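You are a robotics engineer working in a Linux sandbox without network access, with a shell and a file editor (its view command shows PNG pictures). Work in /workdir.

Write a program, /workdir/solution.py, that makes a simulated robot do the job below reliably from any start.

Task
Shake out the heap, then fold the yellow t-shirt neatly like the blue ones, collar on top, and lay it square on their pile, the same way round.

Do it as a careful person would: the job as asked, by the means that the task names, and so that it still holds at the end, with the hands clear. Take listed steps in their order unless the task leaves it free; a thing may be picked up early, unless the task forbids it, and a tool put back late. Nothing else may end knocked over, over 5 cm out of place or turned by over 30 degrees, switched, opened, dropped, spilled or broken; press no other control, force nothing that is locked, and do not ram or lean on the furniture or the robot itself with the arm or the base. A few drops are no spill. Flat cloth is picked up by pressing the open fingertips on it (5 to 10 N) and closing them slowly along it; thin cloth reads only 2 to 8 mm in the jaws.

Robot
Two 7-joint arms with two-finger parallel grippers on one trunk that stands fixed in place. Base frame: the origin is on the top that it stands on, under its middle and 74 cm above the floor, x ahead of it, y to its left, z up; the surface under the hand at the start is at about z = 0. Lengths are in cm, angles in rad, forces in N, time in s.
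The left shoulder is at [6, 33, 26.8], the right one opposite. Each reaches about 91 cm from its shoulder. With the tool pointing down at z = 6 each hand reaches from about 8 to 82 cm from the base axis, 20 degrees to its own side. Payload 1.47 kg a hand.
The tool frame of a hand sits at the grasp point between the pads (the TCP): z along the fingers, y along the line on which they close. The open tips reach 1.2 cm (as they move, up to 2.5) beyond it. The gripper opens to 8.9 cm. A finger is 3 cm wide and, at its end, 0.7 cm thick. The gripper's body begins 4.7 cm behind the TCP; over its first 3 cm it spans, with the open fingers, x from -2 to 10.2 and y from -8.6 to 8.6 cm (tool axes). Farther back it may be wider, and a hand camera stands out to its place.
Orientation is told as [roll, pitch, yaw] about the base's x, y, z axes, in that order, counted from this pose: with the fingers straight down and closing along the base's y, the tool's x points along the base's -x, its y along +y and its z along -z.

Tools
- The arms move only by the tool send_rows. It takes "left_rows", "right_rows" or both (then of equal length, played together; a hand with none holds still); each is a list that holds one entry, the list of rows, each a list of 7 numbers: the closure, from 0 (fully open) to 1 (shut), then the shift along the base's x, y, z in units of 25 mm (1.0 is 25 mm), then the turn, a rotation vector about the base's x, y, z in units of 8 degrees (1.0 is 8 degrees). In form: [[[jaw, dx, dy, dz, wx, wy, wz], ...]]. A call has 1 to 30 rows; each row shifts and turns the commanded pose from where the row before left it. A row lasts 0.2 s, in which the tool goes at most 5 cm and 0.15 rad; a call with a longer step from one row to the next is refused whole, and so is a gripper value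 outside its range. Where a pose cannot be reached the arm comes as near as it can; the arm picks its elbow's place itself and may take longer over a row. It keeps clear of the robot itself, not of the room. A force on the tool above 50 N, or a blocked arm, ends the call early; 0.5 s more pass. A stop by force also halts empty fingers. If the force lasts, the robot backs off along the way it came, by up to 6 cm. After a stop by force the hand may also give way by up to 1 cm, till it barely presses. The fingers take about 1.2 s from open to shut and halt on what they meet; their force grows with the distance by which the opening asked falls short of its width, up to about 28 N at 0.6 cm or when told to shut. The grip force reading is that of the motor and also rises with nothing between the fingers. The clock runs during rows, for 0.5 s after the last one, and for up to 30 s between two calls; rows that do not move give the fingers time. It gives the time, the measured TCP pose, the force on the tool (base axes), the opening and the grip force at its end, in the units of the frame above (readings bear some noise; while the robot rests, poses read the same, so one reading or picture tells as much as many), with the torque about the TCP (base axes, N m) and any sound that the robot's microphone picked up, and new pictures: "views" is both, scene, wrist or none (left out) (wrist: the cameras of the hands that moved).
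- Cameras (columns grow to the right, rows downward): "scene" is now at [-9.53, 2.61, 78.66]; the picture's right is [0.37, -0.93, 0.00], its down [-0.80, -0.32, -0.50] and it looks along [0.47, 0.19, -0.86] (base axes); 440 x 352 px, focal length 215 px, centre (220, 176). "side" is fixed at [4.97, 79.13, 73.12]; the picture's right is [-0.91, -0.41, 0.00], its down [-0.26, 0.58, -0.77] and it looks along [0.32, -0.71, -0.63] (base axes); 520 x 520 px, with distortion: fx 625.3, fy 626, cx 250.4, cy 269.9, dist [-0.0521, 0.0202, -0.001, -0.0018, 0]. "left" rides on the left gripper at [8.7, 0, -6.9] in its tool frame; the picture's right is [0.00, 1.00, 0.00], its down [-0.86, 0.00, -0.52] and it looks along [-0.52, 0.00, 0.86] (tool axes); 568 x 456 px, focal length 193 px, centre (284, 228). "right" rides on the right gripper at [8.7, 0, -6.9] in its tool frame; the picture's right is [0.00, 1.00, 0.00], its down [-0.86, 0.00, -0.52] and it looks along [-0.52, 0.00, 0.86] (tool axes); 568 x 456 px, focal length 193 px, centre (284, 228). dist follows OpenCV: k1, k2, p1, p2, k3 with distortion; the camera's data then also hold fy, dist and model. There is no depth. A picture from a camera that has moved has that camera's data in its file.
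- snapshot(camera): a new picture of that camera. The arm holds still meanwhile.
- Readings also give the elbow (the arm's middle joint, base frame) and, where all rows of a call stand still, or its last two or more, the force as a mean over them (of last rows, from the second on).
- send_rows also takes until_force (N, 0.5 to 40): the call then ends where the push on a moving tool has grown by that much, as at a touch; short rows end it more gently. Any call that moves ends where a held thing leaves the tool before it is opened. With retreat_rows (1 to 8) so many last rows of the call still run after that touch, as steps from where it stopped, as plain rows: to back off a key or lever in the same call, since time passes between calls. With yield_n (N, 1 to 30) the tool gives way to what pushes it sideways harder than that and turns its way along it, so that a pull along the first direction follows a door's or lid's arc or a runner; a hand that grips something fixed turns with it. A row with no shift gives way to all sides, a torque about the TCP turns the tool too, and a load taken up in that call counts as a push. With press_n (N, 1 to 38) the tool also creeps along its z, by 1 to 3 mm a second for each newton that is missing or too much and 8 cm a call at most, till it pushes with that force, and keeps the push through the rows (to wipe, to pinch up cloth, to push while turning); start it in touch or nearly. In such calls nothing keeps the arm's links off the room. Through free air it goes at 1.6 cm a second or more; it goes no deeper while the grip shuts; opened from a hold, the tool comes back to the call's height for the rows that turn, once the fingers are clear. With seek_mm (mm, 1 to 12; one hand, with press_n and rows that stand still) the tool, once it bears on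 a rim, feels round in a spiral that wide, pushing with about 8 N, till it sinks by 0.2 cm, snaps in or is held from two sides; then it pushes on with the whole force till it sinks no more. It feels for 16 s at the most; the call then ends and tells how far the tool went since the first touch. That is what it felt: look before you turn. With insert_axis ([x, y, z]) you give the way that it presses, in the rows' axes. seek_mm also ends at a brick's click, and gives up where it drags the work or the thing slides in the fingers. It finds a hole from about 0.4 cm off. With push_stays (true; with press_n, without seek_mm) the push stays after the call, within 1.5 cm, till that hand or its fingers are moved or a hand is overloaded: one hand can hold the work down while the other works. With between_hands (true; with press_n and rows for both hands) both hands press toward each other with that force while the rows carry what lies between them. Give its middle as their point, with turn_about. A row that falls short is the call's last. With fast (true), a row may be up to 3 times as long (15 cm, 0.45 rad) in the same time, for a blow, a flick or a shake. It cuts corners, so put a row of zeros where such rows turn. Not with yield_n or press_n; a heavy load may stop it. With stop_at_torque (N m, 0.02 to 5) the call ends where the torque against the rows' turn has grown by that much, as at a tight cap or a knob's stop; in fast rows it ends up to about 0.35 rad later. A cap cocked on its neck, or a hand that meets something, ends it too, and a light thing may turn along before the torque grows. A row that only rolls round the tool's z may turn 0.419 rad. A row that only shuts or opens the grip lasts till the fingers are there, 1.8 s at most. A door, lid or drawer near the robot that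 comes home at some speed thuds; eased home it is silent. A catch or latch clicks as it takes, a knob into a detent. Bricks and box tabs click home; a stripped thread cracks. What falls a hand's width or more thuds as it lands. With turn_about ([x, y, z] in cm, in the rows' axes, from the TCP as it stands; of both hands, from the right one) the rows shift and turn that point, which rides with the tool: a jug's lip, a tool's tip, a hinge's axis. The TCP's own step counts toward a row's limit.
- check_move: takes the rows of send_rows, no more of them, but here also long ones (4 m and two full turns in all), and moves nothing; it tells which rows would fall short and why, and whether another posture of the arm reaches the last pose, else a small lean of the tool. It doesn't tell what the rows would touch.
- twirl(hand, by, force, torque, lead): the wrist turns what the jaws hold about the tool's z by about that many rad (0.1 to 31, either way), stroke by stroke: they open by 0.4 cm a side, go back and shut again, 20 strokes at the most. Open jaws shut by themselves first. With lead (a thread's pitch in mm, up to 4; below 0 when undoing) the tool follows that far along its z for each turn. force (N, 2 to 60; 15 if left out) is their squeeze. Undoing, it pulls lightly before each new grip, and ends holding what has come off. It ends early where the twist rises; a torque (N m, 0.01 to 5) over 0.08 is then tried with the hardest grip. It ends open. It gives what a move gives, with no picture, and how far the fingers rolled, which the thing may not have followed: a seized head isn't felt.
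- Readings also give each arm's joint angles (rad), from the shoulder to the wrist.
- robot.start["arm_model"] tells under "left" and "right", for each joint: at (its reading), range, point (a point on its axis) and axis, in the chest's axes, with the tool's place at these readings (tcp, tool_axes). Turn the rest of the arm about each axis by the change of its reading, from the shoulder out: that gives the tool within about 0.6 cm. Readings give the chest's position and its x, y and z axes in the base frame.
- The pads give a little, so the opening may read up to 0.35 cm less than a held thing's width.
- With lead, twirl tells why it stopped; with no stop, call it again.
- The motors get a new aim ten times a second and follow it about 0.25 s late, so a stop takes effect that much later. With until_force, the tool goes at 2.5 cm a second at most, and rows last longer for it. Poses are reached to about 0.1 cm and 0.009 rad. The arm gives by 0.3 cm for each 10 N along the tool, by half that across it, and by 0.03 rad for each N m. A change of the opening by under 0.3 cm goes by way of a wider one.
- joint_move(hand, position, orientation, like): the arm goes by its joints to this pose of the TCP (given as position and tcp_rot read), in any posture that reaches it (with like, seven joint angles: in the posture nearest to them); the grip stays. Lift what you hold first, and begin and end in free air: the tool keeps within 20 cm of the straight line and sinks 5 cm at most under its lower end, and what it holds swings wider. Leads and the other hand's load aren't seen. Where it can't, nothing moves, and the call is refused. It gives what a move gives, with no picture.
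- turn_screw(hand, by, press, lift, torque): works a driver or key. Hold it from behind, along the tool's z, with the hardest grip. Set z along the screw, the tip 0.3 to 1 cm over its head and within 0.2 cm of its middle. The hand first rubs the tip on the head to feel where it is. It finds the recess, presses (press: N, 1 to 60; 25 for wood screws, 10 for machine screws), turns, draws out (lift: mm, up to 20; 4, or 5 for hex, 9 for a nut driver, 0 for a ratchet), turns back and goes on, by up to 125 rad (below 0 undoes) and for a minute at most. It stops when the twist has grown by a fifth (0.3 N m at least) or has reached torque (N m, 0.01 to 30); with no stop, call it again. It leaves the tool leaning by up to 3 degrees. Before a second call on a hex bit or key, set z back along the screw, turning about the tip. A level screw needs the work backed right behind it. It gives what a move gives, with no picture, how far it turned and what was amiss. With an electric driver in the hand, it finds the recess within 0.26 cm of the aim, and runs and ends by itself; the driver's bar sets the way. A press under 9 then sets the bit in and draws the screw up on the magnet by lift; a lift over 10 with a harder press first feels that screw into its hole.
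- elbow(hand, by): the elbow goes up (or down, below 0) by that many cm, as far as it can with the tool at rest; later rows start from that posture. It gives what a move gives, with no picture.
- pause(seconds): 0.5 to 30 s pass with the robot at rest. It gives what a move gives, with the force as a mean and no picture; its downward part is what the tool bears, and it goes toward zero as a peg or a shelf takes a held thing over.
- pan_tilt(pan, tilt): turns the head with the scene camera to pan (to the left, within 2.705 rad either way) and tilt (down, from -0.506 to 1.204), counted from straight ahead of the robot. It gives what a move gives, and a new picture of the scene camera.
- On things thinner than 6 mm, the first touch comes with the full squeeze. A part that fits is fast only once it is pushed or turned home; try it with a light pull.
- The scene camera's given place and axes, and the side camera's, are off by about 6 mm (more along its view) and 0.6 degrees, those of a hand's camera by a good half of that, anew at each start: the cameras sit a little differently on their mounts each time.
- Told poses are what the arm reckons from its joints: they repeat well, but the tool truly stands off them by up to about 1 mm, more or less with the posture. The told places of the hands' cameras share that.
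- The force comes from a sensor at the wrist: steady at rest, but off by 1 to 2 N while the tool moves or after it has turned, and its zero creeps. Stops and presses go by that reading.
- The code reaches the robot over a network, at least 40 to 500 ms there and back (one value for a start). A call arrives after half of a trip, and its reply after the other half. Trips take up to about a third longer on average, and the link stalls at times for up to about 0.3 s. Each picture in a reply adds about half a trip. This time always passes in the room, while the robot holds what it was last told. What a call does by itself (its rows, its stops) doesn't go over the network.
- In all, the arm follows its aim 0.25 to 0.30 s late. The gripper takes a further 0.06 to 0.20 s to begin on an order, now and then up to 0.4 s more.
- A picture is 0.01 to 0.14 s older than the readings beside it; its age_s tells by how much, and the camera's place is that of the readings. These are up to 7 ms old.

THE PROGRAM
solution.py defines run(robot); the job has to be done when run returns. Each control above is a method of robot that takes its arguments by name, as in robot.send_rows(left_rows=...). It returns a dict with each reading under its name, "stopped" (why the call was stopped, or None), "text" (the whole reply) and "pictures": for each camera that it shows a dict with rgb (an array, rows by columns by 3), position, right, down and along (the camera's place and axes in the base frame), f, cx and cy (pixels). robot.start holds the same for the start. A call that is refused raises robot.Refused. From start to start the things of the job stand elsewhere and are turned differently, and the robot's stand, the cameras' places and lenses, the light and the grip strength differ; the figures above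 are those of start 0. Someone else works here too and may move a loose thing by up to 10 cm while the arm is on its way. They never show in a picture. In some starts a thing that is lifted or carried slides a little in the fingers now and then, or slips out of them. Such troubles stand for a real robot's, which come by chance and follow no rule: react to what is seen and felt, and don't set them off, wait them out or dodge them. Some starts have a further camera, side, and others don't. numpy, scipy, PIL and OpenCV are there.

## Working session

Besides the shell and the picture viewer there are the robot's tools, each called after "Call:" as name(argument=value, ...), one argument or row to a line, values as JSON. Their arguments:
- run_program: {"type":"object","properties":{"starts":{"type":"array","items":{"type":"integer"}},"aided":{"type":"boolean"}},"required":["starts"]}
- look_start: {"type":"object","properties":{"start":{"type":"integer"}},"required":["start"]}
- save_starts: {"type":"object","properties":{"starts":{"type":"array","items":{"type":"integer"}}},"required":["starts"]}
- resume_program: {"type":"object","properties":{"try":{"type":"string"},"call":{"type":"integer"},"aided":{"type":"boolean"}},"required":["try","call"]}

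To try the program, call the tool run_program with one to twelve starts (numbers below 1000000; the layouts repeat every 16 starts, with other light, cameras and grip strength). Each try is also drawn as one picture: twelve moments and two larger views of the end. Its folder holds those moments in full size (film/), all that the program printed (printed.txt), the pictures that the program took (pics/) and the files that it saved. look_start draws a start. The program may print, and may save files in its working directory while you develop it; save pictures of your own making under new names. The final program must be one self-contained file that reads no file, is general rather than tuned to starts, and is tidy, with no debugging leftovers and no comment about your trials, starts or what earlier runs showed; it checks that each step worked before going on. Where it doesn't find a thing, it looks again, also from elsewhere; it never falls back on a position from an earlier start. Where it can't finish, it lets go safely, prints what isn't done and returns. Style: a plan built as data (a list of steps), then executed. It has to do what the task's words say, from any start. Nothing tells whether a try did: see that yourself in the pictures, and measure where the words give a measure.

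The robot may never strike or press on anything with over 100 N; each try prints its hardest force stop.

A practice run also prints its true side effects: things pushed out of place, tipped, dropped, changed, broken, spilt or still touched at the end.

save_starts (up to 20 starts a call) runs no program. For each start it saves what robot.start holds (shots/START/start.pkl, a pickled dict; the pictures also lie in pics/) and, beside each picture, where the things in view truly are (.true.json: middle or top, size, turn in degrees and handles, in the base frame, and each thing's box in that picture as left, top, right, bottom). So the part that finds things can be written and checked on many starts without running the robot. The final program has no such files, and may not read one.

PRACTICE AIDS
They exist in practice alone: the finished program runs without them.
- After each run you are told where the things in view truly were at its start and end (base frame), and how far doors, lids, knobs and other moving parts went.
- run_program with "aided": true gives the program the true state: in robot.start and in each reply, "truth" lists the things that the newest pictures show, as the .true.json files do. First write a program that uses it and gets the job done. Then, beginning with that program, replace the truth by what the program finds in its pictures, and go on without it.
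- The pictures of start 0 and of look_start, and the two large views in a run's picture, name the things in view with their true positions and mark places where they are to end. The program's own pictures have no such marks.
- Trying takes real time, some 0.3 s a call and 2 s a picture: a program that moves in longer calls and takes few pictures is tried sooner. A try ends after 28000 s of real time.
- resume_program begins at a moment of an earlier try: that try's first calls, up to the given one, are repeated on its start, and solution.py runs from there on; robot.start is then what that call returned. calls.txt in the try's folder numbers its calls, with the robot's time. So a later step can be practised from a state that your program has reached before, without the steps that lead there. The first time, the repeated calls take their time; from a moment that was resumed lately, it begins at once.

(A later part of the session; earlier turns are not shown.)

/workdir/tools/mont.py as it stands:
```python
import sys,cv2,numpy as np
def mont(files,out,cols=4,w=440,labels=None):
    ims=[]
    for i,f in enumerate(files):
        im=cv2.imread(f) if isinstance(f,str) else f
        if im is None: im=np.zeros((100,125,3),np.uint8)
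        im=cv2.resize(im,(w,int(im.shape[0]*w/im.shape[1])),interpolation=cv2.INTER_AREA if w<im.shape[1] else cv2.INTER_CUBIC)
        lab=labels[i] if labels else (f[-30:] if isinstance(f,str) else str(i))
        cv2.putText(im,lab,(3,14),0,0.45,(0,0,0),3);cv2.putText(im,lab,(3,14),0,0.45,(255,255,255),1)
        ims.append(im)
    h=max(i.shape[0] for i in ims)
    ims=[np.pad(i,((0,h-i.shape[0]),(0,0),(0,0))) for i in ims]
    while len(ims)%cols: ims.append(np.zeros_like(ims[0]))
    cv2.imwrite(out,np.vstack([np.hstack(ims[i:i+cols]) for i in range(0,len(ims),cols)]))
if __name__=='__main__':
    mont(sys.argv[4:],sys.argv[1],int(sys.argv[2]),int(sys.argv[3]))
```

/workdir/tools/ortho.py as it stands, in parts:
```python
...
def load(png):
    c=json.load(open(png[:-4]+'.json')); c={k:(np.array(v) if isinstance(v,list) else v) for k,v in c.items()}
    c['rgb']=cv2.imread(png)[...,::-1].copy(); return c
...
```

```bash
cd /workdir && cat src/exp3.py src/exp4.py src/exp8.py src/exp9.py; cat tools/sheet.py tools/fake.py tools/build.sh
```

```text
PINCH_JAW=0.5
PARK={'left':Pose([34,58,30],0.8,0.0),'right':Pose([32,-22,38],-0.3,0.0)}
def look(a,centre,z=42,plane=0.5):
    p=at(centre+np.array([-8,0]),z)
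    if np.linalg.norm(p[:2]-SHOULDER['left'])<24: p[0]=6+math.sqrt(24**2-(p[1]-33)**2)
    q=at([30,min(centre[1]-40,-15)],38)
    a.follow([a.raised(HANDS,12),{'left':Pose(p,wound('left',p,0.0),0.0,0.2),'right':Pose(q,-0.6,0.0)}],views='both')
    return View(a.reply['pictures']['left'],plane)
def pick_yaw(hand,xy,closing,prefer):
    c=[wound(hand,xy,closing+s*math.pi/2) for s in(1,-1)]
    return min(c,key=lambda y:abs(wrap(y-prefer))+10*(abs(y-bearing(hand,xy))>2.9))
def pinch(a,grips,floor=0.0,jaw=PINCH_JAW):
    """grips: hand -> (anchor, inward, yaw)"""
    half=8.9*(1-jaw)/2
    st={h:P-half*n for h,(P,n,y) in grips.items()}
    a.follow([{h:Pose(at(st[h],floor+9),g[2],jaw) for h,g in grips.items()},{h:Pose(at(st[h],floor+3),g[2],jaw) for h,g in grips.items()}])
    z={h:floor+1.3*abs(math.sin(needed_lean(h,at(st[h],0))))-0.4 for h in grips}
    a.follow([{**{h:a.pose[h].but(p=at(st[h],z[h])) for h in grips},'rows':3}],touching=True)
    a.follow([{**{h:Pose(at(g[0]-0.2*g[1],z[h]+0.25),g[2],1.0) for h,g in grips.items()},'rows':7},{**a.shifted(grips,[0,0,0],jaw=1.0),**{h:Pose(at(g[0]-0.2*g[1],z[h]+0.35),g[2],1.0) for h,g in grips.items()},'rows':3}],touching=True)
def release(a,hands,jaw=0.6):
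    a.follow([{h:a.pose[h].but(jaw=jaw) for h in hands}],touching=True)
    a.follow([a.shifted(hands,[0,0,9])])
def flip(a,hand,edge,n,excess,bite,prefer,allow=0.5):
    P=edge+bite*n; r=excess-bite; F=P+r*n
    y=pick_yaw(hand,P,heading(n),prefer)
    pinch(a,{hand:(P,n,y)})
    end=F+(r-allow)*n
    a.follow([{hand:Pose(at(P+0.35*r*n,0.6*r+0.5),y,1.0)},{hand:Pose(at(F,0.85*r+0.5),y,1.0)},{hand:Pose(at(end-0.3*r*n,0.5*r+1),y,1.0)},{hand:Pose(at(end,1.5),y,1.0)}],step=2,touching=True)
    release(a,[hand])
def frame(s,axis):
    for _ in range(3):
        n=across(axis); u=s.outline@axis; w=s.outline@n; lo,hi=u.min(),u.max(); L=hi-lo
        mids=[]
        for f in np.linspace(0.08,0.5,10):
            k=abs(u-lo-f*L)<0.5; mids.append((lo+f*L,(w[k].max()+w[k].min())/2))
        w0=np.mean([m[1] for m in mids]); tips=[np.argmax(u-100*(sg*(w-w0)<1)) for sg in(1,-1)]; hi=u[tips].mean(); mids+=[(hi,w[tips].mean())]*6
        mids=np.array(mids); b,c0=np.polyfit(mids[:,0],mids[:,1],1)
        top=hi*axis+(b*hi+c0)*n; axis=unit(axis+b*n)
    return top,axis,L
def local(s,top,axis):
    d=s.outline-top; return -d@axis,d@across(axis)
def run(robot):
    a=Arms(robot)
    v=View(robot.start['pictures']['left']); s=v.shirt(); top,axis,L=frame(s,np.array([1.,0])); n=across(axis)
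    trace('frame',top,axis,L)
    W=10.75
    for hand,sg in(('right',-1),('left',1)):
        other='left' if hand=='right' else 'right'
        a.follow([{other:PARK[other]}])
        for st in(12.5,L-2.5):
            u,w=local(s,top,axis); k=abs(u-st)<1.5; e=(sg*w[k]).max(); edge=top-st*axis+sg*e*n
            trace('flip',hand,st,e)
            flip(a,hand,edge,-sg*n,e-W,2.5,0.0)
            if st<20 and hand=='left': continue
            v=look(a,top-22*axis); s=v.shirt(); keep('side',v,[edge],s,[[top+W*n,top-W*n,top-W*n-L*axis,top+W*n-L*axis]],reply=a.reply)
            if st<20: a.follow([{other:PARK[other]}])
_run=run
def run(robot):
    try: _run(robot)
    except Exception as e:
        import traceback; trace('FAIL',repr(e),traceback.format_exc()[-500:])
def run(robot):
    a=Arms(robot)
    v=View(robot.start['pictures']['left']); s=v.shirt(); top,axis,L=frame(s,np.array([1.,0])); n=across(axis)
    trace('frame',top,axis,L); h0=heading(n)
    yaw={'left':h0,'right':h0-math.pi}
    def edge(sg,which):
        u,w=local(s,top,axis); k=abs(w-sg*8)<1.2
        return u[k].max() if which else u[k].min()
    st={h:edge(SIDE[h],0)+3.2 for h in HANDS}; trace(st,L)
    pinch(a,{h:(top-st[h]*axis+SIDE[h]*8*n,-axis,yaw[h]) for h in HANDS})
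    F=L/2+0.3
    def P(f,z): return {h:Pose(at(top-(F+f*(F-st[h]-1.0))*axis+SIDE[h]*8*n,z),yaw[h],1.0) for h in HANDS}
    r=F-4
    a.follow([P(-0.7,0.45*r),P(0,0.85*r),P(0.7,0.5*r),P(1,2.5)],step=3,touching=True)
    release(a,HANDS)
    v=look(a,top-34*axis,plane=2); s=v.shirt(); keep('packet',v,[],s,reply=a.reply)
    a.follow([{'left':Pose([24,60,42],0.0,0.0)}],views='wrist')
    pv=View(a.reply['pictures']['left'],5); keep('pile',pv,[],pv.pile(),reply=a.reply)
    pile=max([t for t in a.reply['truth'] if t['name']=='folded blue t-shirt'],key=lambda t:t['centre'][2]); trace(pile)
    pc=np.array(pile['centre'][:2]); pa=direction(math.radians(pile['yaw']+90))
    u,w=local(s,top,axis); wc=(w.max()+w.min())/2; k=abs(w-wc)<1.5
    G=top-(u[k].min()+3)*axis+wc*n
    y=heading(n)+math.pi if heading(n)-math.pi-bearing('left',G)<-2.9 else heading(n)-math.pi
    pinch(a,{'left':(G,-axis,y)})
    a.follow([{'left':Pose(at(G-3*axis,14),y,1.0)},{'left':Pose(at(G-3*axis,34),y,1.0)},{'right':Pose([8,-8,32],0.0,0.0,0.9)}][:2],step=3,touching=True,views='both'); _K[0]+=1; raw('hang',a.reply,['scene','right'])
    y2=y+math.pi+wrap(heading(pa)-heading(axis))
    a.follow([{'left':Pose([40,35,34],(y+y2)/2,1.0)},{'left':Pose(at(pc+13*pa,30),y2,1.0)}],views='both'); _K[0]+=1; raw('hang',a.reply,['scene'])
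    a.follow([{'left':Pose(at(pc+12*pa,26),y2,1.0)},{'left':Pose(at(pc+6*pa,21),y2,1.0)},{'left':Pose(at(pc-6*pa,11),y2,1.0)},{'left':Pose(at(pc-10*pa,7.5),y2,1.0)}],step=2.5,touching=True)
    release(a,['left'])
    a.follow([{'left':Pose([24,60,42],0.0,0.0)}],views='both')
    pv=View(a.reply['pictures']['left'],7); nn=across(pa)
    keep('done',pv,[],pv.shirt(),[[pc+i*12.2*pa+j*10.75*nn for i,j in((1,1),(1,-1),(-1,-1),(-1,1))]],reply=a.reply)
def board(a):
    T=[t for t in a.reply['truth'] if t['name'] in('folded blue t-shirt','pile board')]; T.sort(key=lambda t:t['centre'][2])
    trace('P',*[(t['centre'],t['yaw']) for t in T])
    t=T[0]; return np.array(t['centre'][:2]),math.radians(t['yaw']+90),T[-1]
def see_pile(a,c):
    p=at(c+[9,0],42)
    if np.linalg.norm(p[:2]-SHOULDER['left'])<24: p[0]=6+math.sqrt(24**2-(p[1]-33)**2)
    a.follow([a.raised(['left'],14),{'left':Pose(p,0.0,0.0)}],views='wrist')
    v=View(a.reply['pictures']['left'],3); keep('pile',v,[],v.pile(),reply=a.reply)
    return board(a)
def push(a,c,th,goal,gth,k):
    """k: quarter turns from the board's axis to the push"""
    half=(14,11.5)[k%2]; f=th+k*math.pi/2
    def hand(c,f,gap,z):
        p=c-(half+1.5+gap)*direction(f)
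        return {'left':Pose(at(p,z),f+off,0.0,nod)}
    p0=c-half*direction(f); p1=goal-half*direction(f+gth-th)
    opts=[]
    for o in(0,math.pi):
        o2=wound('left',p0,f+o)-f
        opts.append((max(abs(f+o2-bearing('left',p0)),abs(f+gth-th+o2-bearing('left',p1))),o2,0.1 if o==0 else -0.1))
    _,off,nod=min(opts) if k!=1 else opts[1]; trace('push',k,opts)
    a.follow([hand(c,f,2.5,16),hand(c,f,2.5,-0.9)])
    n=8
    a.follow([hand(c,f,0,-0.9)]+[hand(c+(goal-c)*i/n,f+(gth-th)*i/n,0,-0.9) for i in range(1,n+1)],step=2,touching=True)
    a.follow([hand(goal,f+gth-th,2.5,0),hand(goal,f+gth-th,2.5,14)])
def run(robot):
    a=Arms(robot)
    v=View(robot.start['pictures']['left'],2); s=v.shirt(); sc,ax,L,W=rect(s,np.array([1.,0])); trace(sc,ax,L,W); n=across(ax)
    c,th,_=see_pile(a,np.array([15,60.]))
    goal=sc+(L/2+15.5)*ax; gth=heading(ax)
    push(a,c,th,np.array([goal[0],c[1]+5]),gth,0)
    c,th,_=see_pile(a,np.array([goal[0]-5,c[1]]))
    push(a,c,th,goal,gth,3)
    c,th,top=see_pile(a,goal-[12,0])
    pc=np.array(top['centre'][:2]); pa=direction(math.radians(top['yaw']+90)); nn=across(pa); h0=heading(n)
    yaw={'left':h0,'right':h0-math.pi}
    u=(s.outline-sc)@ax; w=(s.outline-sc)@n
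    G={h:sc+(u[abs(w-SIDE[h]*8)<1].max()-3.2)*ax+SIDE[h]*8*n for h in HANDS}
    a.follow([{h:Pose(at(G[h],25),yaw[h],0.5) for h in HANDS}])
    pinch(a,{h:(G[h],-ax,yaw[h]) for h in HANDS})
    def P(d,z): return {h:Pose(at(pc+d*pa+SIDE[h]*8.2*nn,z),yaw[h]+heading(pa)-heading(ax),1.0) for h in HANDS}
    a.follow([P(-17,6),P(-14,9),P(-6,10),P(4,8),P(9.5,6.5)],step=2,touching=True)
    release(a,HANDS)
    v=look(a,pc-[5,0],plane=7); keep('done',v,[],v.shirt(),[box(pc,pa,24.4,21.5)],reply=a.reply); c,th,top=board(a)
    push(a,c,th,c+[0,45],th,1)
    c,th,top=see_pile(a,c+[-10,45])
    pc=np.array(top['centre'][:2]); pa=direction(math.radians(top['yaw']+90))
    v=View(a.reply['pictures']['left'],7); keep('back',v,[],v.shirt(),[box(pc,pa,24.4,21.5)],reply=a.reply)
def flip2(a,hand,edge,n,target,bite,top_z=1.5):
    """carry the cloth's edge point to target"""
    P=edge+bite*n; m=unit(target-edge); end=target-(bite+0.3)*m; r=np.linalg.norm(end-P)/2
    y=pick_yaw(hand,P,heading(n),0.0)
    pinch(a,{hand:(P,n,y)},jaw=0.55)
    a.follow([{hand:Pose(at(P+0.35*r*m,0.6*r+0.5),y,1.0)},{hand:Pose(at(P+r*m,0.85*r+0.5),y,1.0)},{hand:Pose(at(end-0.3*r*m,0.5*r+1),y,1.0)},{hand:Pose(at(end,top_z),y,1.0)}],step=2,touching=True)
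    sweep(a,[hand],n,0.7)
def sweep(a,hands,way,z,far=3.0):
    a.follow([{**{h:Pose(at(a.pose[h].p[:2]+1.0*way,z+0.3),a.pose[h].yaw,0.75) for h in hands},'rows':3},
              {**{h:Pose(at(a.pose[h].p[:2]+(1.0+far)*way,z),a.pose[h].yaw,0.75) for h in hands},'rows':3}],touching=True)
    a.follow([a.shifted(hands,[0,0,9])])
def run(robot):
    a=Arms(robot)
    v=View(robot.start['pictures']['left']); s=v.shirt(); top,axis,L=frame(s,np.array([1.,0])); n=across(axis)
    W=10.5; B=box(top-L/2*axis,axis,L,21.5)
    for hand,sg in(('right',-1),('left',1)):
        other='left' if hand=='right' else 'right'
        u,w=local(s,top,axis); k=abs(u-12.5)<1.5; e=(sg*w[k]).max()
        kk=(abs(u-L+6)<3); body=(sg*w[kk]).max(); uh=u[abs(sg*w-14)<2].max()
        a.follow([{other:PARK[other]}])
        if sg<0:
            flip2(a,hand,top-(uh-2)*axis+sg*body*n,-sg*n,top-(uh-2)*axis+sg*(2*(W-1.5)-body)*n,2.2)
            v=look(a,top-22*axis); s=v.shirt(); keep('side',v,[],s,[B],reply=a.reply); a.follow([{other:PARK[other]}])
            u,w=local(s,top,axis); k=abs(u-13)<1.5; e=(sg*w[k]).max()
            flip2(a,hand,top-13*axis+sg*e*n,-sg*n,top-13*axis+sg*(2*W-e)*n,2.2)
        else:
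            flip2(a,hand,top-13*axis+sg*e*n,-sg*n,top-13*axis+sg*(2*W-e)*n,2.2)
            v=look(a,top-22*axis); s=v.shirt(); keep('side',v,[],s,[B],reply=a.reply)
            cn=s.outline[np.argmax(s.outline@(-axis*0.6+sg*n))]; o=s.outward(cn); d=unit(-sg*n-0.5*o)
            flip2(a,hand,cn+1.5*axis,-sg*n,top-(uh-1.0)*axis+sg*(2*(W-1.5)-body)*n,2.2)
        v=look(a,top-22*axis); s=v.shirt(); keep('side',v,[],s,[B],reply=a.reply)
    top,axis,L=frame(s,axis); n=across(axis); h0=heading(n); yaw={'left':h0,'right':h0-math.pi}
    def edge(sg,which,off=8):
        u,w=local(s,top,axis); k=abs(w-sg*off)<1.0
        return u[k].max() if which else u[k].min()
    pinch(a,{h:(top-(edge(SIDE[h],1,7.3)-2.5)*axis+SIDE[h]*7.3*n,axis,yaw[h]) for h in HANDS},jaw=0.55)
    a.follow([a.shifted(HANDS,at(-2*axis,1.5)),a.shifted(HANDS,at(-7*axis,1.0))],step=2,touching=True)
    release(a,HANDS)
    v=look(a,top-28*axis); s=v.shirt(); top,axis,L=frame(s,axis); n=across(axis); keep('strip',v,[top],s,reply=a.reply)
    st={h:edge(SIDE[h],0)+3.0 for h in HANDS}; trace(st,L)
    pinch(a,{h:(top-st[h]*axis+SIDE[h]*8*n,-axis,yaw[h]) for h in HANDS},jaw=0.55)
    F=L/2+0.3
    def P(f,z): return {h:Pose(at(top-(F+f*(F-st[h]-1.0))*axis+SIDE[h]*8.2*n,z),yaw[h],1.0) for h in HANDS}
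    r=F-4
    a.follow([P(-0.7,0.45*r),P(0,0.85*r),P(0.7,0.5*r),P(1,2.2)],step=3,touching=True)
    sweep(a,HANDS,-axis,1.2)
    v=look(a,top-30*axis,plane=2); s=v.shirt(); keep('packet',v,[],s,reply=a.reply)
    sc,ax,L,W=rect(s,axis); trace(sc,ax,L,W); n=across(ax)
    u=(s.outline-sc)@ax; w=(s.outline-sc)@n
    G={h:sc+(u[abs(w-SIDE[h]*8)<1].max()-3.2)*ax+SIDE[h]*8*n for h in HANDS}
    pinch(a,{h:(G[h],-ax,yaw[h]) for h in HANDS})
    def P(x,y,z): return {h:Pose([x,y+SIDE[h]*8.2,z],yaw[h],1.0) for h in HANDS}
    a.follow([P(35,0,12),P(28,0,24),P(26,0,31),P(33,15,31)],step=3,touching=True,views='both'); _K[0]+=1; raw('hang',a.reply,['scene'])
    a.follow([P(35,15,22.5),P(39,15,20),P(46,15,15),P(54,15,6),P(57,15,1.5)],step=2.5,touching=True)
    release(a,HANDS)
    v=look(a,np.array([45,15]),plane=2); s=v.shirt(); keep('laid',v,[],s,reply=a.reply); trace(rect(s,ax))
import sys,glob,re; sys.path.insert(0,'/workdir/tools')
from mont import mont
# sheet.py RUN 'pattern,pattern' width [starts]
run=sys.argv[1]; pats=sys.argv[2].split(','); w=int(sys.argv[3]); cols=int(sys.argv[4]) if len(sys.argv)>4 else len(pats)
ds=sorted(glob.glob(f'/workdir/runs/{run}_start*'),key=lambda d:int(d.split('start')[1]))
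if len(sys.argv)>5: ds=[d for d in ds if d.split('start')[1] in sys.argv[5].split(',')]
fs=[];ls=[]
for d in ds:
    for p in pats:
        every=p.endswith('+'); p=p.rstrip('+')
        g=sorted(glob.glob(f'{d}/v*{p}.jpg'))
        for f in (g if every else g[-1:] or ['none']): fs.append(f); ls.append(d.split('start')[1]+' '+f.split('/')[-1][1:-4])
mont(fs,'/workdir/view/a.png',cols,w,ls)
"""Kinematic stand-in for the robot: catches coding errors without the simulator."""
import pickle,sys,os,copy,math,numpy as np
from scipy.spatial.transform import Rotation as R
class Fake:
    class Refused(Exception): pass
    def __init__(s,n,pics=None):
        s.start=pickle.load(open(f'/workdir/shots/{n}/start.pkl','rb'))
        import json
        s.start['truth']=json.load(open(f'/workdir/shots/{n}/pics/000_scene.true.json'))['things']
        s.pics=[pickle.load(open('/workdir/'+p,'rb'))[0] for p in pics]
        if s.pics: s.start['pictures']=dict(s.start['pictures'],left=s.pics[0],right=s.pics[0])
        s.start['truth'].append({'name':'folded blue t-shirt','centre':[13,56,4],'yaw':-100,'size':[21.5,24.4,2.1]})
        s.r=dict(s.start); s.calls=0
    def send_rows(s,left_rows=None,right_rows=None,views=None,fast=False,**k):
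        r=s.r=dict(s.r); s.calls+=1
        for h,rows in(('left',left_rows),('right',right_rows)):
            if not rows: continue
            assert 1<=len(rows[0])<=30
            for row in rows[0]:
                m=3 if fast else 1
                assert np.linalg.norm(row[1:4])*2.5<=5*m+1e-6,row
                assert np.linalg.norm(row[4:])*math.radians(8)<=0.15*m+1e-6,row
                assert 0<=row[0]<=1,row
                r[h+'_position']=list(np.array(r[h+'_position'])+2.5*np.array(row[1:4]))
                r[h+'_tcp_rot']=list((R.from_rotvec(np.array(row[4:])*math.radians(8))*R.from_euler('xyz',r[h+'_tcp_rot'])).as_euler('xyz'))
                r[h+'_opening']=round(max(0.4,8.9*(1-row[0])),2)
        r['time_s']=round(r['time_s']+0.8+0.2*len((left_rows or right_rows)[0]),1)
        return r
if __name__=='__main__':
    os.makedirs('/tmp/fake',exist_ok=True); os.chdir('/tmp/fake'); sys.path.insert(0,'/workdir')
    import solution; solution.run(Fake(int(sys.argv[1]),sys.argv[2:]))
    os.system("grep -v '  #\\|   T ' log.txt | cut -c1-250| head -40; grep '  #' log.txt | tail -1 | cut -c1-40")
#!/bin/bash
cd /workdir; cat "$@" > solution.py; python3 -m py_compile solution.py && date
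```

```bash
cd /workdir && cat shots/7/pics/000_scene.true.json | python3 -c "
import json,sys
d=json.load(sys.stdin)
for t in d['things']: print(t)
"; ls runs/008_start7 runs/011_start7 runs/018_start7; python3 tools/mont.py view/a.png 2 560 shots/7/pics/000_scene.png shots/7/pics/000_left.png shots/1/pics/000_scene.png shots/12/pics/000_scene.png
```

```text
{'name': 'yellow t-shirt', 'centre': [28.0, -2.5, 3.5], 'corners': [[18.4, -3.3, 4.5], [26.7, -14.2, 0.4], [39.1, -5.1, 0.2], [25.0, 6.4, 4.5]], 'top_z': 9.7, 'own_corners': [[25.2, 1.4, 0.1], [29.0, -2.3, 0.1], [25.9, -14.0, 0.1], [24.6, -5.7, 0.1]], 'lies_open': 0.16, 'neck': [26.1, -5.8, 5.8], 'box': [207, 160, 251, 200]}
{'name': 'blue link lead', 'centre': [34.8, -30.0, 0.2], 'corners': [[33.3, -24.2, 0.2], [32.6, -37.3, 0.6], [37.0, -37.3, 0.6], [36.4, -24.2, 0.2]], 'top_z': 0.6, 'box': [267, 167, 295, 176]}
{'name': 'red link lead', 'centre': [44.8, -32.0, 0.3], 'corners': [[43.1, -28.4, 0.2], [42.6, -37.3, 0.6], [47.0, -37.3, 0.6], [46.5, -28.4, 0.2]], 'top_z': 0.6}
{'name': 'blue barrel plug', 'centre': [37.0, -39.3, 0.6], 'size': [1.1, 1.1, 4.2], 'yaw': 180.0, 'tilt': 90, 'foot_top_z': [0.0, 1.1]}
{'name': 'red barrel plug', 'centre': [42.6, -39.3, 0.6], 'size': [1.1, 1.1, 4.2], 'yaw': -3.0, 'tilt': 90, 'foot_top_z': [0.0, 1.1]}
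{'name': 'blue barrel plug', 'centre': [32.6, -39.3, 0.6], 'size': [1.1, 1.1, 4.2], 'yaw': 0.0, 'tilt': 90, 'foot_top_z': [0.0, 1.1]}
{'name': 'white link lead', 'centre': [24.8, -32.5, 0.3], 'corners': [[23.2, -29.2, 0.2], [22.6, -37.3, 0.6], [27.0, -37.3, 0.6], [26.4, -29.2, 0.2]], 'top_z': 0.6}
{'name': 'red barrel plug', 'centre': [47.0, -39.3, 0.6], 'size': [1.1, 1.1, 4.2], 'yaw': -176.0, 'tilt': 90, 'foot_top_z': [0.0, 1.1]}
{'name': 'white barrel plug', 'centre': [27.0, -39.3, 0.6], 'size': [1.1, 1.1, 4.2], 'yaw': -175.0, 'tilt': 90, 'foot_top_z': [0.0, 1.1]}
{'name': 'white barrel plug', 'centre': [22.6, -39.3, 0.6], 'size': [1.1, 1.1, 4.2], 'yaw': -4.0, 'tilt': 90, 'foot_top_z': [0.0, 1.1]}
runs/008_start7:
calls.txt
film
film.png
log.txt
pics
printed.txt
solution.py
v01_heap.jpg
v01_heap.pkl
v02_line.jpg
v02_line.pkl
v03_diag.jpg
v03_diag.pkl
v04_flat.jpg
v04_flat.pkl
v05_hem.jpg
v05_hem.pkl

runs/011_start7:
calls.txt
film
film.png
log.txt
pics
printed.txt
solution.py
v01_packet.jpg
v01_packet.pkl
v02_pile.jpg
v02_pile.pkl
v03_hang_scene.jpg
v04_hang_scene.jpg
v05_done.jpg
v05_done.pkl

runs/018_start7:
calls.txt
film
film.png
log.txt
pics
printed.txt
solution.py
v01_side.jpg
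v01_side.pkl
v02_side.jpg
v02_side.pkl
v03_side.jpg
v03_side.pkl
v04_side.jpg
v04_side.pkl
v05_strip.jpg
v05_strip.pkl
v06_packet.jpg
v06_packet.pkl
v07_hang_scene.jpg
v08_laid.jpg
v08_laid.pkl
```

View /workdir/view/a.png

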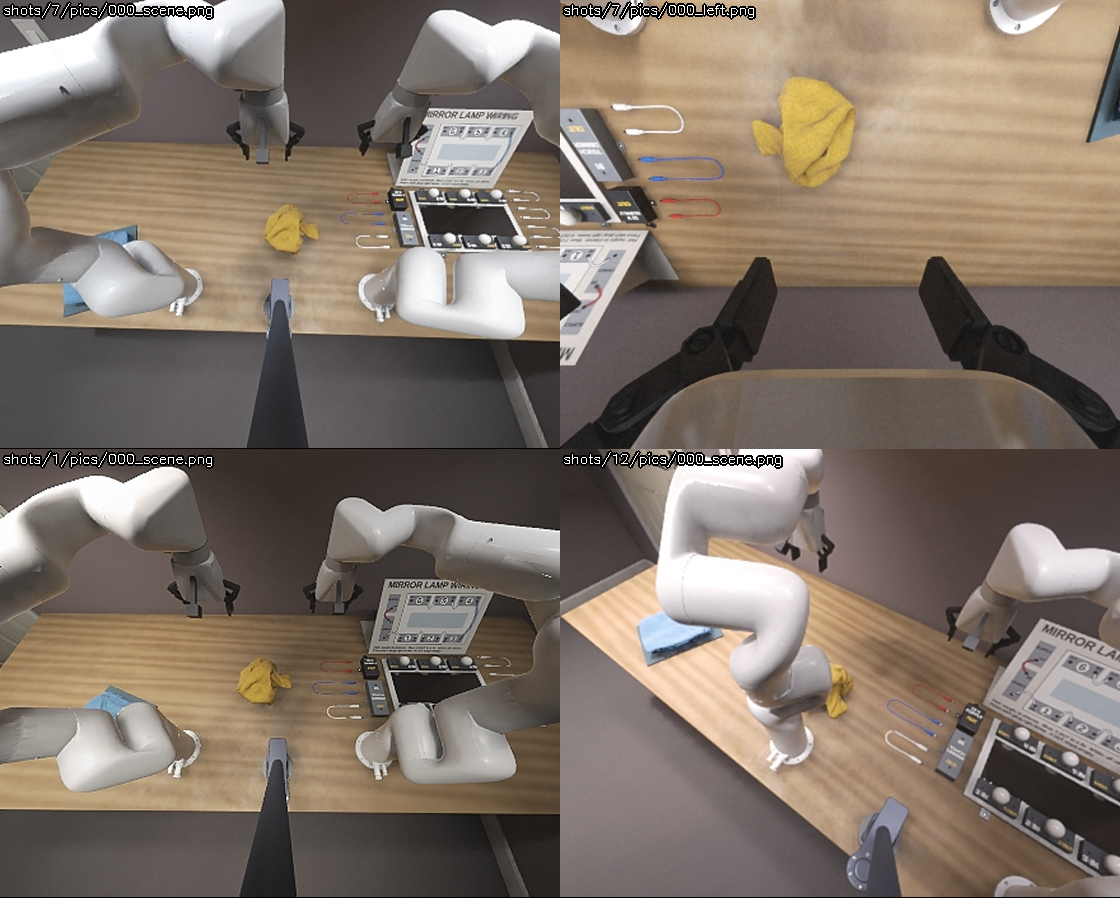

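```bash
cd /workdir && python3 tools/sheet.py 008 diag,flat,hem 250 6 && for d in runs/008_start*; do echo $d $(grep variant $d/log.txt) $(grep '  #' $d/log.txt | tail -1 | cut -c1-22) $(grep FAIL $d/log.txt | cut -c1-90); done; grep -A12 'push' runs/017_start7/log.txt | cut -c1-110 | head -30
```

```text
runs/008_start0 variant 7 #18 r707 t59.2 L[57 FAIL Setback('the left arm fell short') un
runs/008_start1 variant 5 #18 r841 t56.4 stopp FAIL Setback('stopped in row 7 (left hand): the force on the tool passed its limit at 61 N
runs/008_start11 variant 7 #17 r772 t57.8 stopp FAIL Setback('stopped in row 7 (left hand): the force on the tool passed its limit at 75 N
runs/008_start12 variant 7 #39 r1017 t140.7 L[
runs/008_start13 variant 11 #18 r649 t61.8 stopp FAIL Setback('stopped in row 7 (left hand): the force on the tool passed its limit at 65 N
runs/008_start15 variant 5 #38 r1221 t147.3 L[
runs/008_start2 variant 7 #18 r832 t64.1 stopp FAIL Setback('stopped in row 7 (left hand): the force on the tool passed its limit at 50 N
runs/008_start3 variant 9 #24 r982 t85.4 L[30 FAIL Setback('the left arm fell short') ion.py", line 419, in run
runs/008_start5 variant 11 #18 r749 t60.4 stopp FAIL Setback('stopped in row 7 (left hand): the force on the tool passed its limit at 50 N
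runs/008_start7 variant 13 #38 r1080 t146.9 L[
runs/008_start8 variant 9 #20 r709 t68.2 L[32 FAIL Setback('reach') :h0,'right':h0+math.pi},math.pi/2,mid)
runs/008_start9 variant 9 #18 r634 t65.3 stopp FAIL Setback('stopped in row 7 (left hand): the force on the tool passed its limit at 77 N
push 0 [(1.4953258843040653, 0.0, 0.1), (2.3392789978003683, 3.1415926535897927, -0.1)]
  #2 r10 t263.1  L[-4.5 58.5 1.6] F[-0.8 -0.2 0.9] o8.89 j7 -0.8 ez22 R[30.1 -39.7 40.5] F[0.1 -1.3 0.0] o8.89
       T [16.5 -7.7 3.1] [17.0 7.5 2.3] [32.1 10.1 1.4] [36.3 -4.1 0.6] n[17.4 0.5 1.6] 0.3 6.4
  #3 r15 t269.1  L[38.1 68.9 1.6] F[-4.7 -1.4 1.2] o8.89 j7 -0.0 ez23 R[30.1 -39.7 40.5] F[0.0 -1.1 0.0] o8.89
       T [16.5 -7.7 3.1] [17.0 7.5 2.3] [32.1 10.1 1.4] [36.3 -4.1 0.6] n[17.4 0.5 1.6] 0.3 6.4
  #4 r16 t270.6  L[35.6 68.9 16.5] F[-1.2 -0.2 0.7] o8.89 j7 -0.0 ez29 R[30.1 -39.7 40.5] F[0.4 -0.7 -0.2] o8.
       T [16.5 -7.7 3.1] [17.0 7.5 2.3] [32.1 10.1 1.4] [36.3 -4.1 0.6] n[17.4 0.5 1.6] 0.3 6.4
  #5 r18 t273.1  L[57.4 63.9 44.4] F[-0.4 0.5 0.3] o8.89 j7 -0.1 ez46 R[30.1 -39.7 40.5] F[0.7 -1.1 -0.3] o8.8
       T [16.5 -7.7 3.1] [17.0 7.5 2.3] [32.1 10.1 1.4] [36.3 -4.1 0.6] n[17.4 0.5 1.6] 0.3 6.4
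P ([53.7, 68.3, 0.5], -89.0) ([54.1, 68.6, 1.9], -91.0) ([53.2, 68.0, 4.0], -88.0)
push 3 [(2.3313069011574776, -6.283185307179586, 0.1), (1.990046356804773, -3.1415926535897927, -0.1)]
  #6 r20 t277.3  L[53.5 84.1 1.6] F[-0.1 -0.6 0.8] o8.89 j7 1.0 ez27 R[30.1 -39.7 40.5] F[0.5 -1.1 -0.2] o8.89
       T [16.5 -7.7 3.1] [17.0 7.5 2.3] [32.1 10.1 1.4] [36.3 -4.1 0.6] n[17.4 0.5 1.6] 0.3 6.4
  #7 r26 t284.1  L[53.5 34.6 1.5] F[-0.4 2.1 1.1] o8.89 j7 2.3 ez28 R[30.1 -39.7 40.5] F[0.2 -0.8 -0.1] o8.89 
       T [16.5 -7.7 3.1] [17.0 7.5 2.3] [32.1 10.1 1.4] [36.3 -4.1 0.6] n[17.4 0.5 1.6] 0.3 6.4
  #8 r29 t287.2  L[53.5 14.4 1.5] F[-1.5 2.5 0.6] o8.89 j7 2.7 ez28 R[30.1 -39.7 40.5] F[0.8 -1.2 0.2] o8.89 j
       T [16.5 -7.7 3.1] [17.0 7.5 2.3] [32.1 10.1 1.4] [36.3 -4.1 0.6] n[17.4 0.5 1.6] 0.3 6.4
  #9 r29 t288.8  L[53.5 16.9 16.5] F[-0.1 -0.3 0.2] o8.89 j7 2.7 ez34 R[30.1 -39.7 40.5] F[0.1 -1.4 -0.2] o8.8
       T [16.5 -7.7 3.1] [17.0 7.5 2.3] [32.1 10.1 1.4] [36.3 -4.1 0.6] n[17.4 0.5 1.6] 0.3 6.4
  #10 r32 t292.4  L[50.5 1.2 44.5] F[-0.9 0.1 0.8] o8.89 j7 1.1 ez46 R[30.1 -39.7 40.5] F[0.5 -1.1 -0.2] o8.89
       T [16.5 -7.7 3.1] [17.0 7.5 2.3] [32.1 10.1 1.4] [36.3 -4.1 0.6] n[17.4 0.5 1.6] 0.3 6.4
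P ([53.7, 1.4, 0.5], -89.0) ([54.0, 1.6, 1.9], -90.0) ([53.1, 1.1, 4.0], -88.0)
  #11 r34 t296.8  L[34.5 8.9 27.5] F[0.0 -0.1 0.8] o4.47 j7 3.0 ez45 R[34.6 -7.2 27.6] F[-0.3 -0.1 0.4] o4.47 
--
push 1 [(2.300147639178155, 0.0, 0.1), (1.6145184453964843, -3.141592653589793, -0.1)]
  #19 r132 t322.2  L[53.9 -13.9 1.8] F[0.2 -0.1 0.4] o8.89 j7 -0.9 ez37 R[30.1 -38.8 40.6] F[0.1 -1.3 -0.2] o8
       T [41.5 -8.9 7.2] [41.9 6.6 7.3] [57.8 10.5 6.1] [63.2 -3.9 5.6] n[44.8 0.2 5.6] 0.32 9.9
  #20 r159 t328.2  L[53.9 33.6 1.8] F[-0.1 -2.6 1.0] o8.89 j7 -1.8 ez50 R[30.1 -38.8 40.6] F[0.7 -0.8 0.3] o8.
       T [41.5 36.7 7.2] [42.2 52.3 7.3] [58.1 55.8 6.1] [63.2 41.3 5.6] n[44.9 45.8 5.6] 0.32 9.9
  #21 r168 t330.6  L[53.9 31.2 16.6] F[0.2 -0.4 0.6] o8.89 j7 -1.5 ez55 R[30.1 -38.8 40.6] F[-0.1 -0.3 -0.1] o[ WARN:0@0.010] global loadsave.cpp:275 findDecoder imread_('none'): can't open/read file: check file path/integrity
[ WARN:0@0.014] global loadsave.cpp:275 findDecoder imread_('none'): can't open/read file: check file path/integrity
[ WARN:0@0.014] global loadsave.cpp:275 findDecoder imread_('none'): can't open/read file: check file path/integrity
[ WARN:0@0.014] global loadsave.cpp:275 findDecoder imread_('none'): can't open/read file: check file path/integrity
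[ WARN:0@0.014] global loadsave.cpp:275 findDecoder imread_('none'): can't open/read file: check file path/integrity
[ WARN:0@0.014] global loadsave.cpp:275 findDecoder imread_('none'): can't open/read file: check file path/integrity
[ WARN:0@0.014] global loadsave.cpp:275 findDecoder imread_('none'): can't open/read file: check file path/integrity
[ WARN:0@0.015] global loadsave.cpp:275 findDecoder imread_('none'): can't open/read file: check file path/integrity
[ WARN:0@0.015] global loadsave.cpp:275 findDecoder imread_('none'): can't open/read file: check file path/integrity
[ WARN:0@0.020] global loadsave.cpp:275 findDecoder imread_('none'): can't open/read file: check file path/integrity
[ WARN:0@0.020] global loadsave.cpp:275 findDecoder imread_('none'): can't open/read file: check file path/integrity
[ WARN:0@0.020] global loadsave.cpp:275 findDecoder imread_('none'): can't open/read file: check file path/integrity
[ WARN:0@0.021] global loadsave.cpp:275 findDecoder imread_('none'): can't open/read file: check file path/integrity
[ WARN:0@0.021] global loadsave.cpp:275 findDecoder imread_('none'): can't open/read file: check file path/integrity
[ WARN:0@0.041] global loadsave.cpp:275 findDecoder imread_('none'): can't open/read file: check file path/integrity
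[ WARN:0@0.041] global loadsave.cpp:275 findDecoder imread_('none'): can't open/read file: check file path/integrity
[ WARN:0@0.041] global loadsave.cpp:275 findDecoder imread_('none'): can't open/read file: check file path/integrity
[ WARN:0@0.041] global loadsave.cpp:275 findDecoder imread_('none'): can't open/read file: check file path/integrity
[ WARN:0@0.042] global loadsave.cpp:275 findDecoder imread_('none'): can't open/read file: check file path/integrity
[ WARN:0@0.042] global loadsave.cpp:275 findDecoder imread_('none'): can't open/read file: check file path/integrity
[ WARN:0@0.042] global loadsave.cpp:275 findDecoder imread_('none'): can't open/read file: check file path/integrity
[ WARN:0@0.042] global loadsave.cpp:275 findDecoder imread_('none'): can't open/read file: check file path/integrity
[ WARN:0@0.052] global loadsave.cpp:275 findDecoder imread_('none'): can't open/read file: check file path/integrity
[ WARN:0@0.052] global loadsave.cpp:275 findDecoder imread_('none'): can't open/read file: check file path/integrity
[ WARN:0@0.052] global loadsave.cpp:275 findDecoder imread_('none'): can't open/read file: check file path/integrity
```

View /workdir/view/a.png

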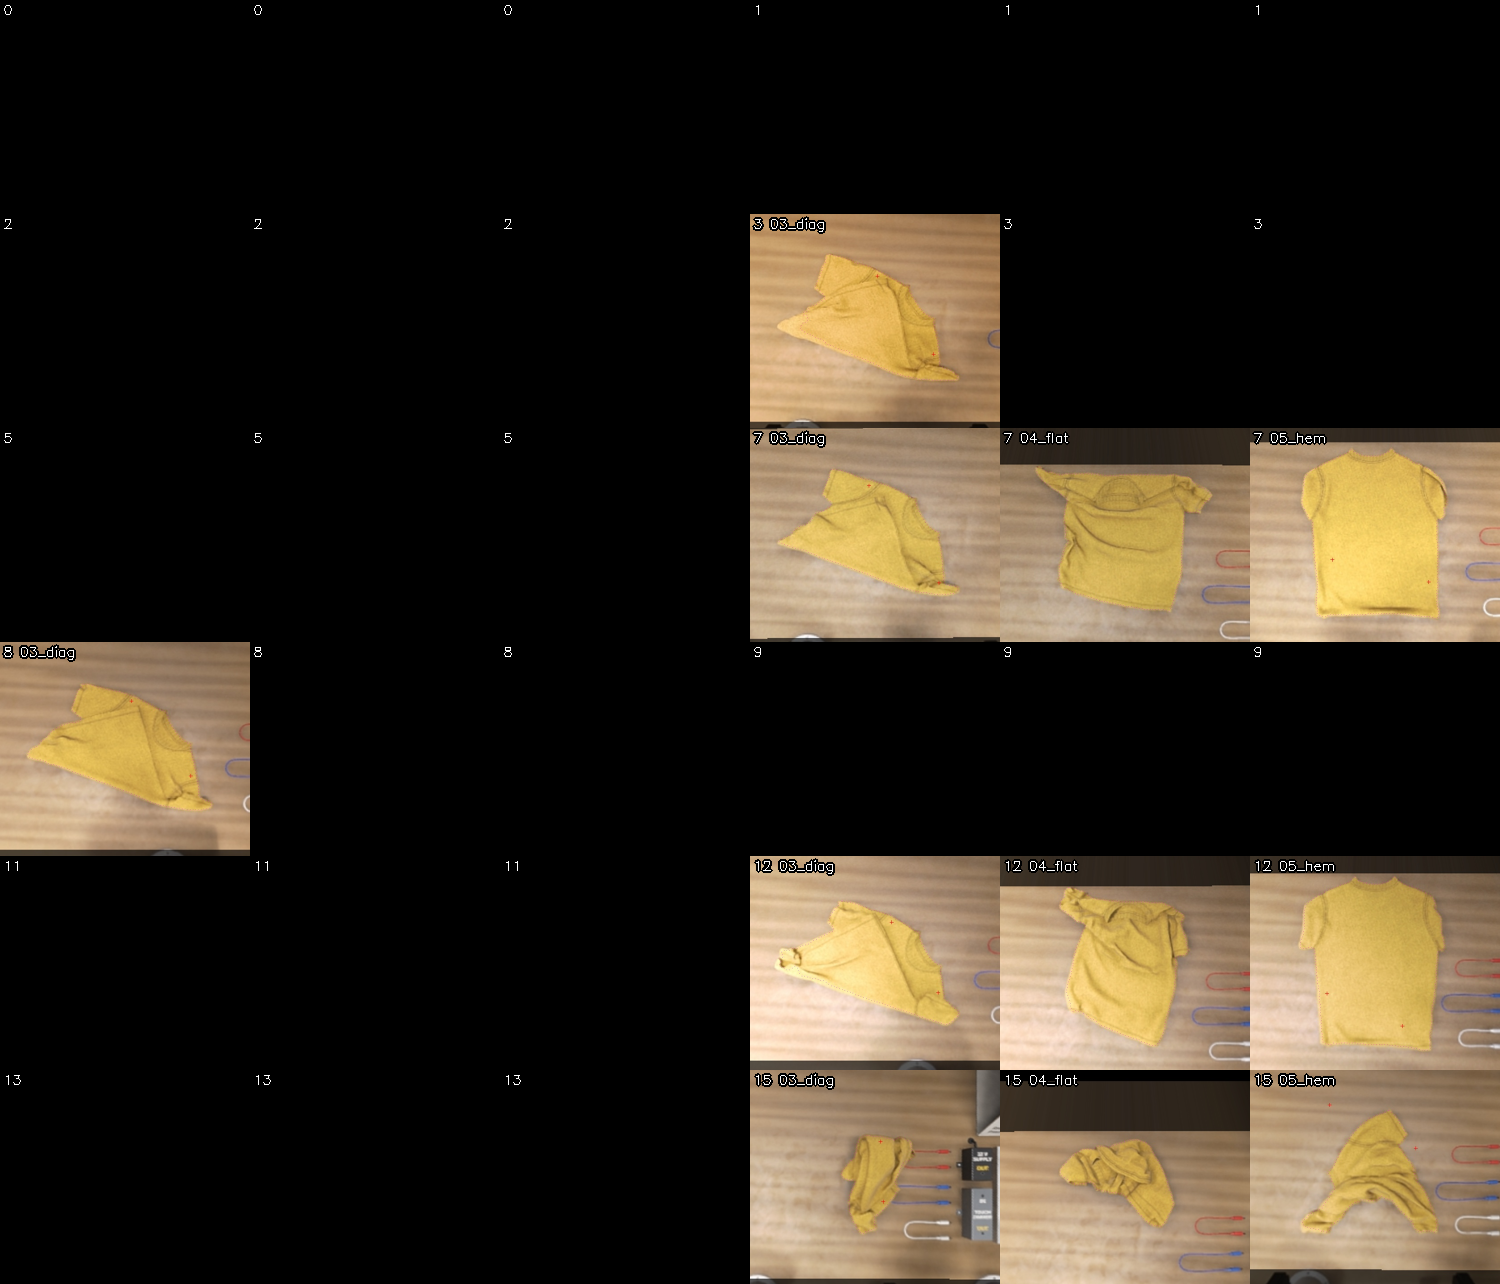

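```bash
cd /workdir && ls runs/009_start7 runs/010_start7 runs/017_start7 | grep jpg | tr '\n' ' '; python3 tools/mont.py view/a.png 4 390 runs/009_start7/v0*side.jpg runs/010_start7/v01_packet.jpg runs/018_start7/v0[1-6]*.jpg runs/017_start7/v*done.jpg runs/017_start7/v*back.jpg 2>/dev/null
```

```text
v01_side.jpg v02_side.jpg v03_side.jpg v01_strip.jpg v02_packet.jpg v03_pile.jpg v04_hang_scene.jpg v05_hang_scene.jpg v06_done.jpg v01_pile.jpg v02_pile.jpg v03_pile.jpg v04_done.jpg v05_pile.jpg v06_back.jpg 
```

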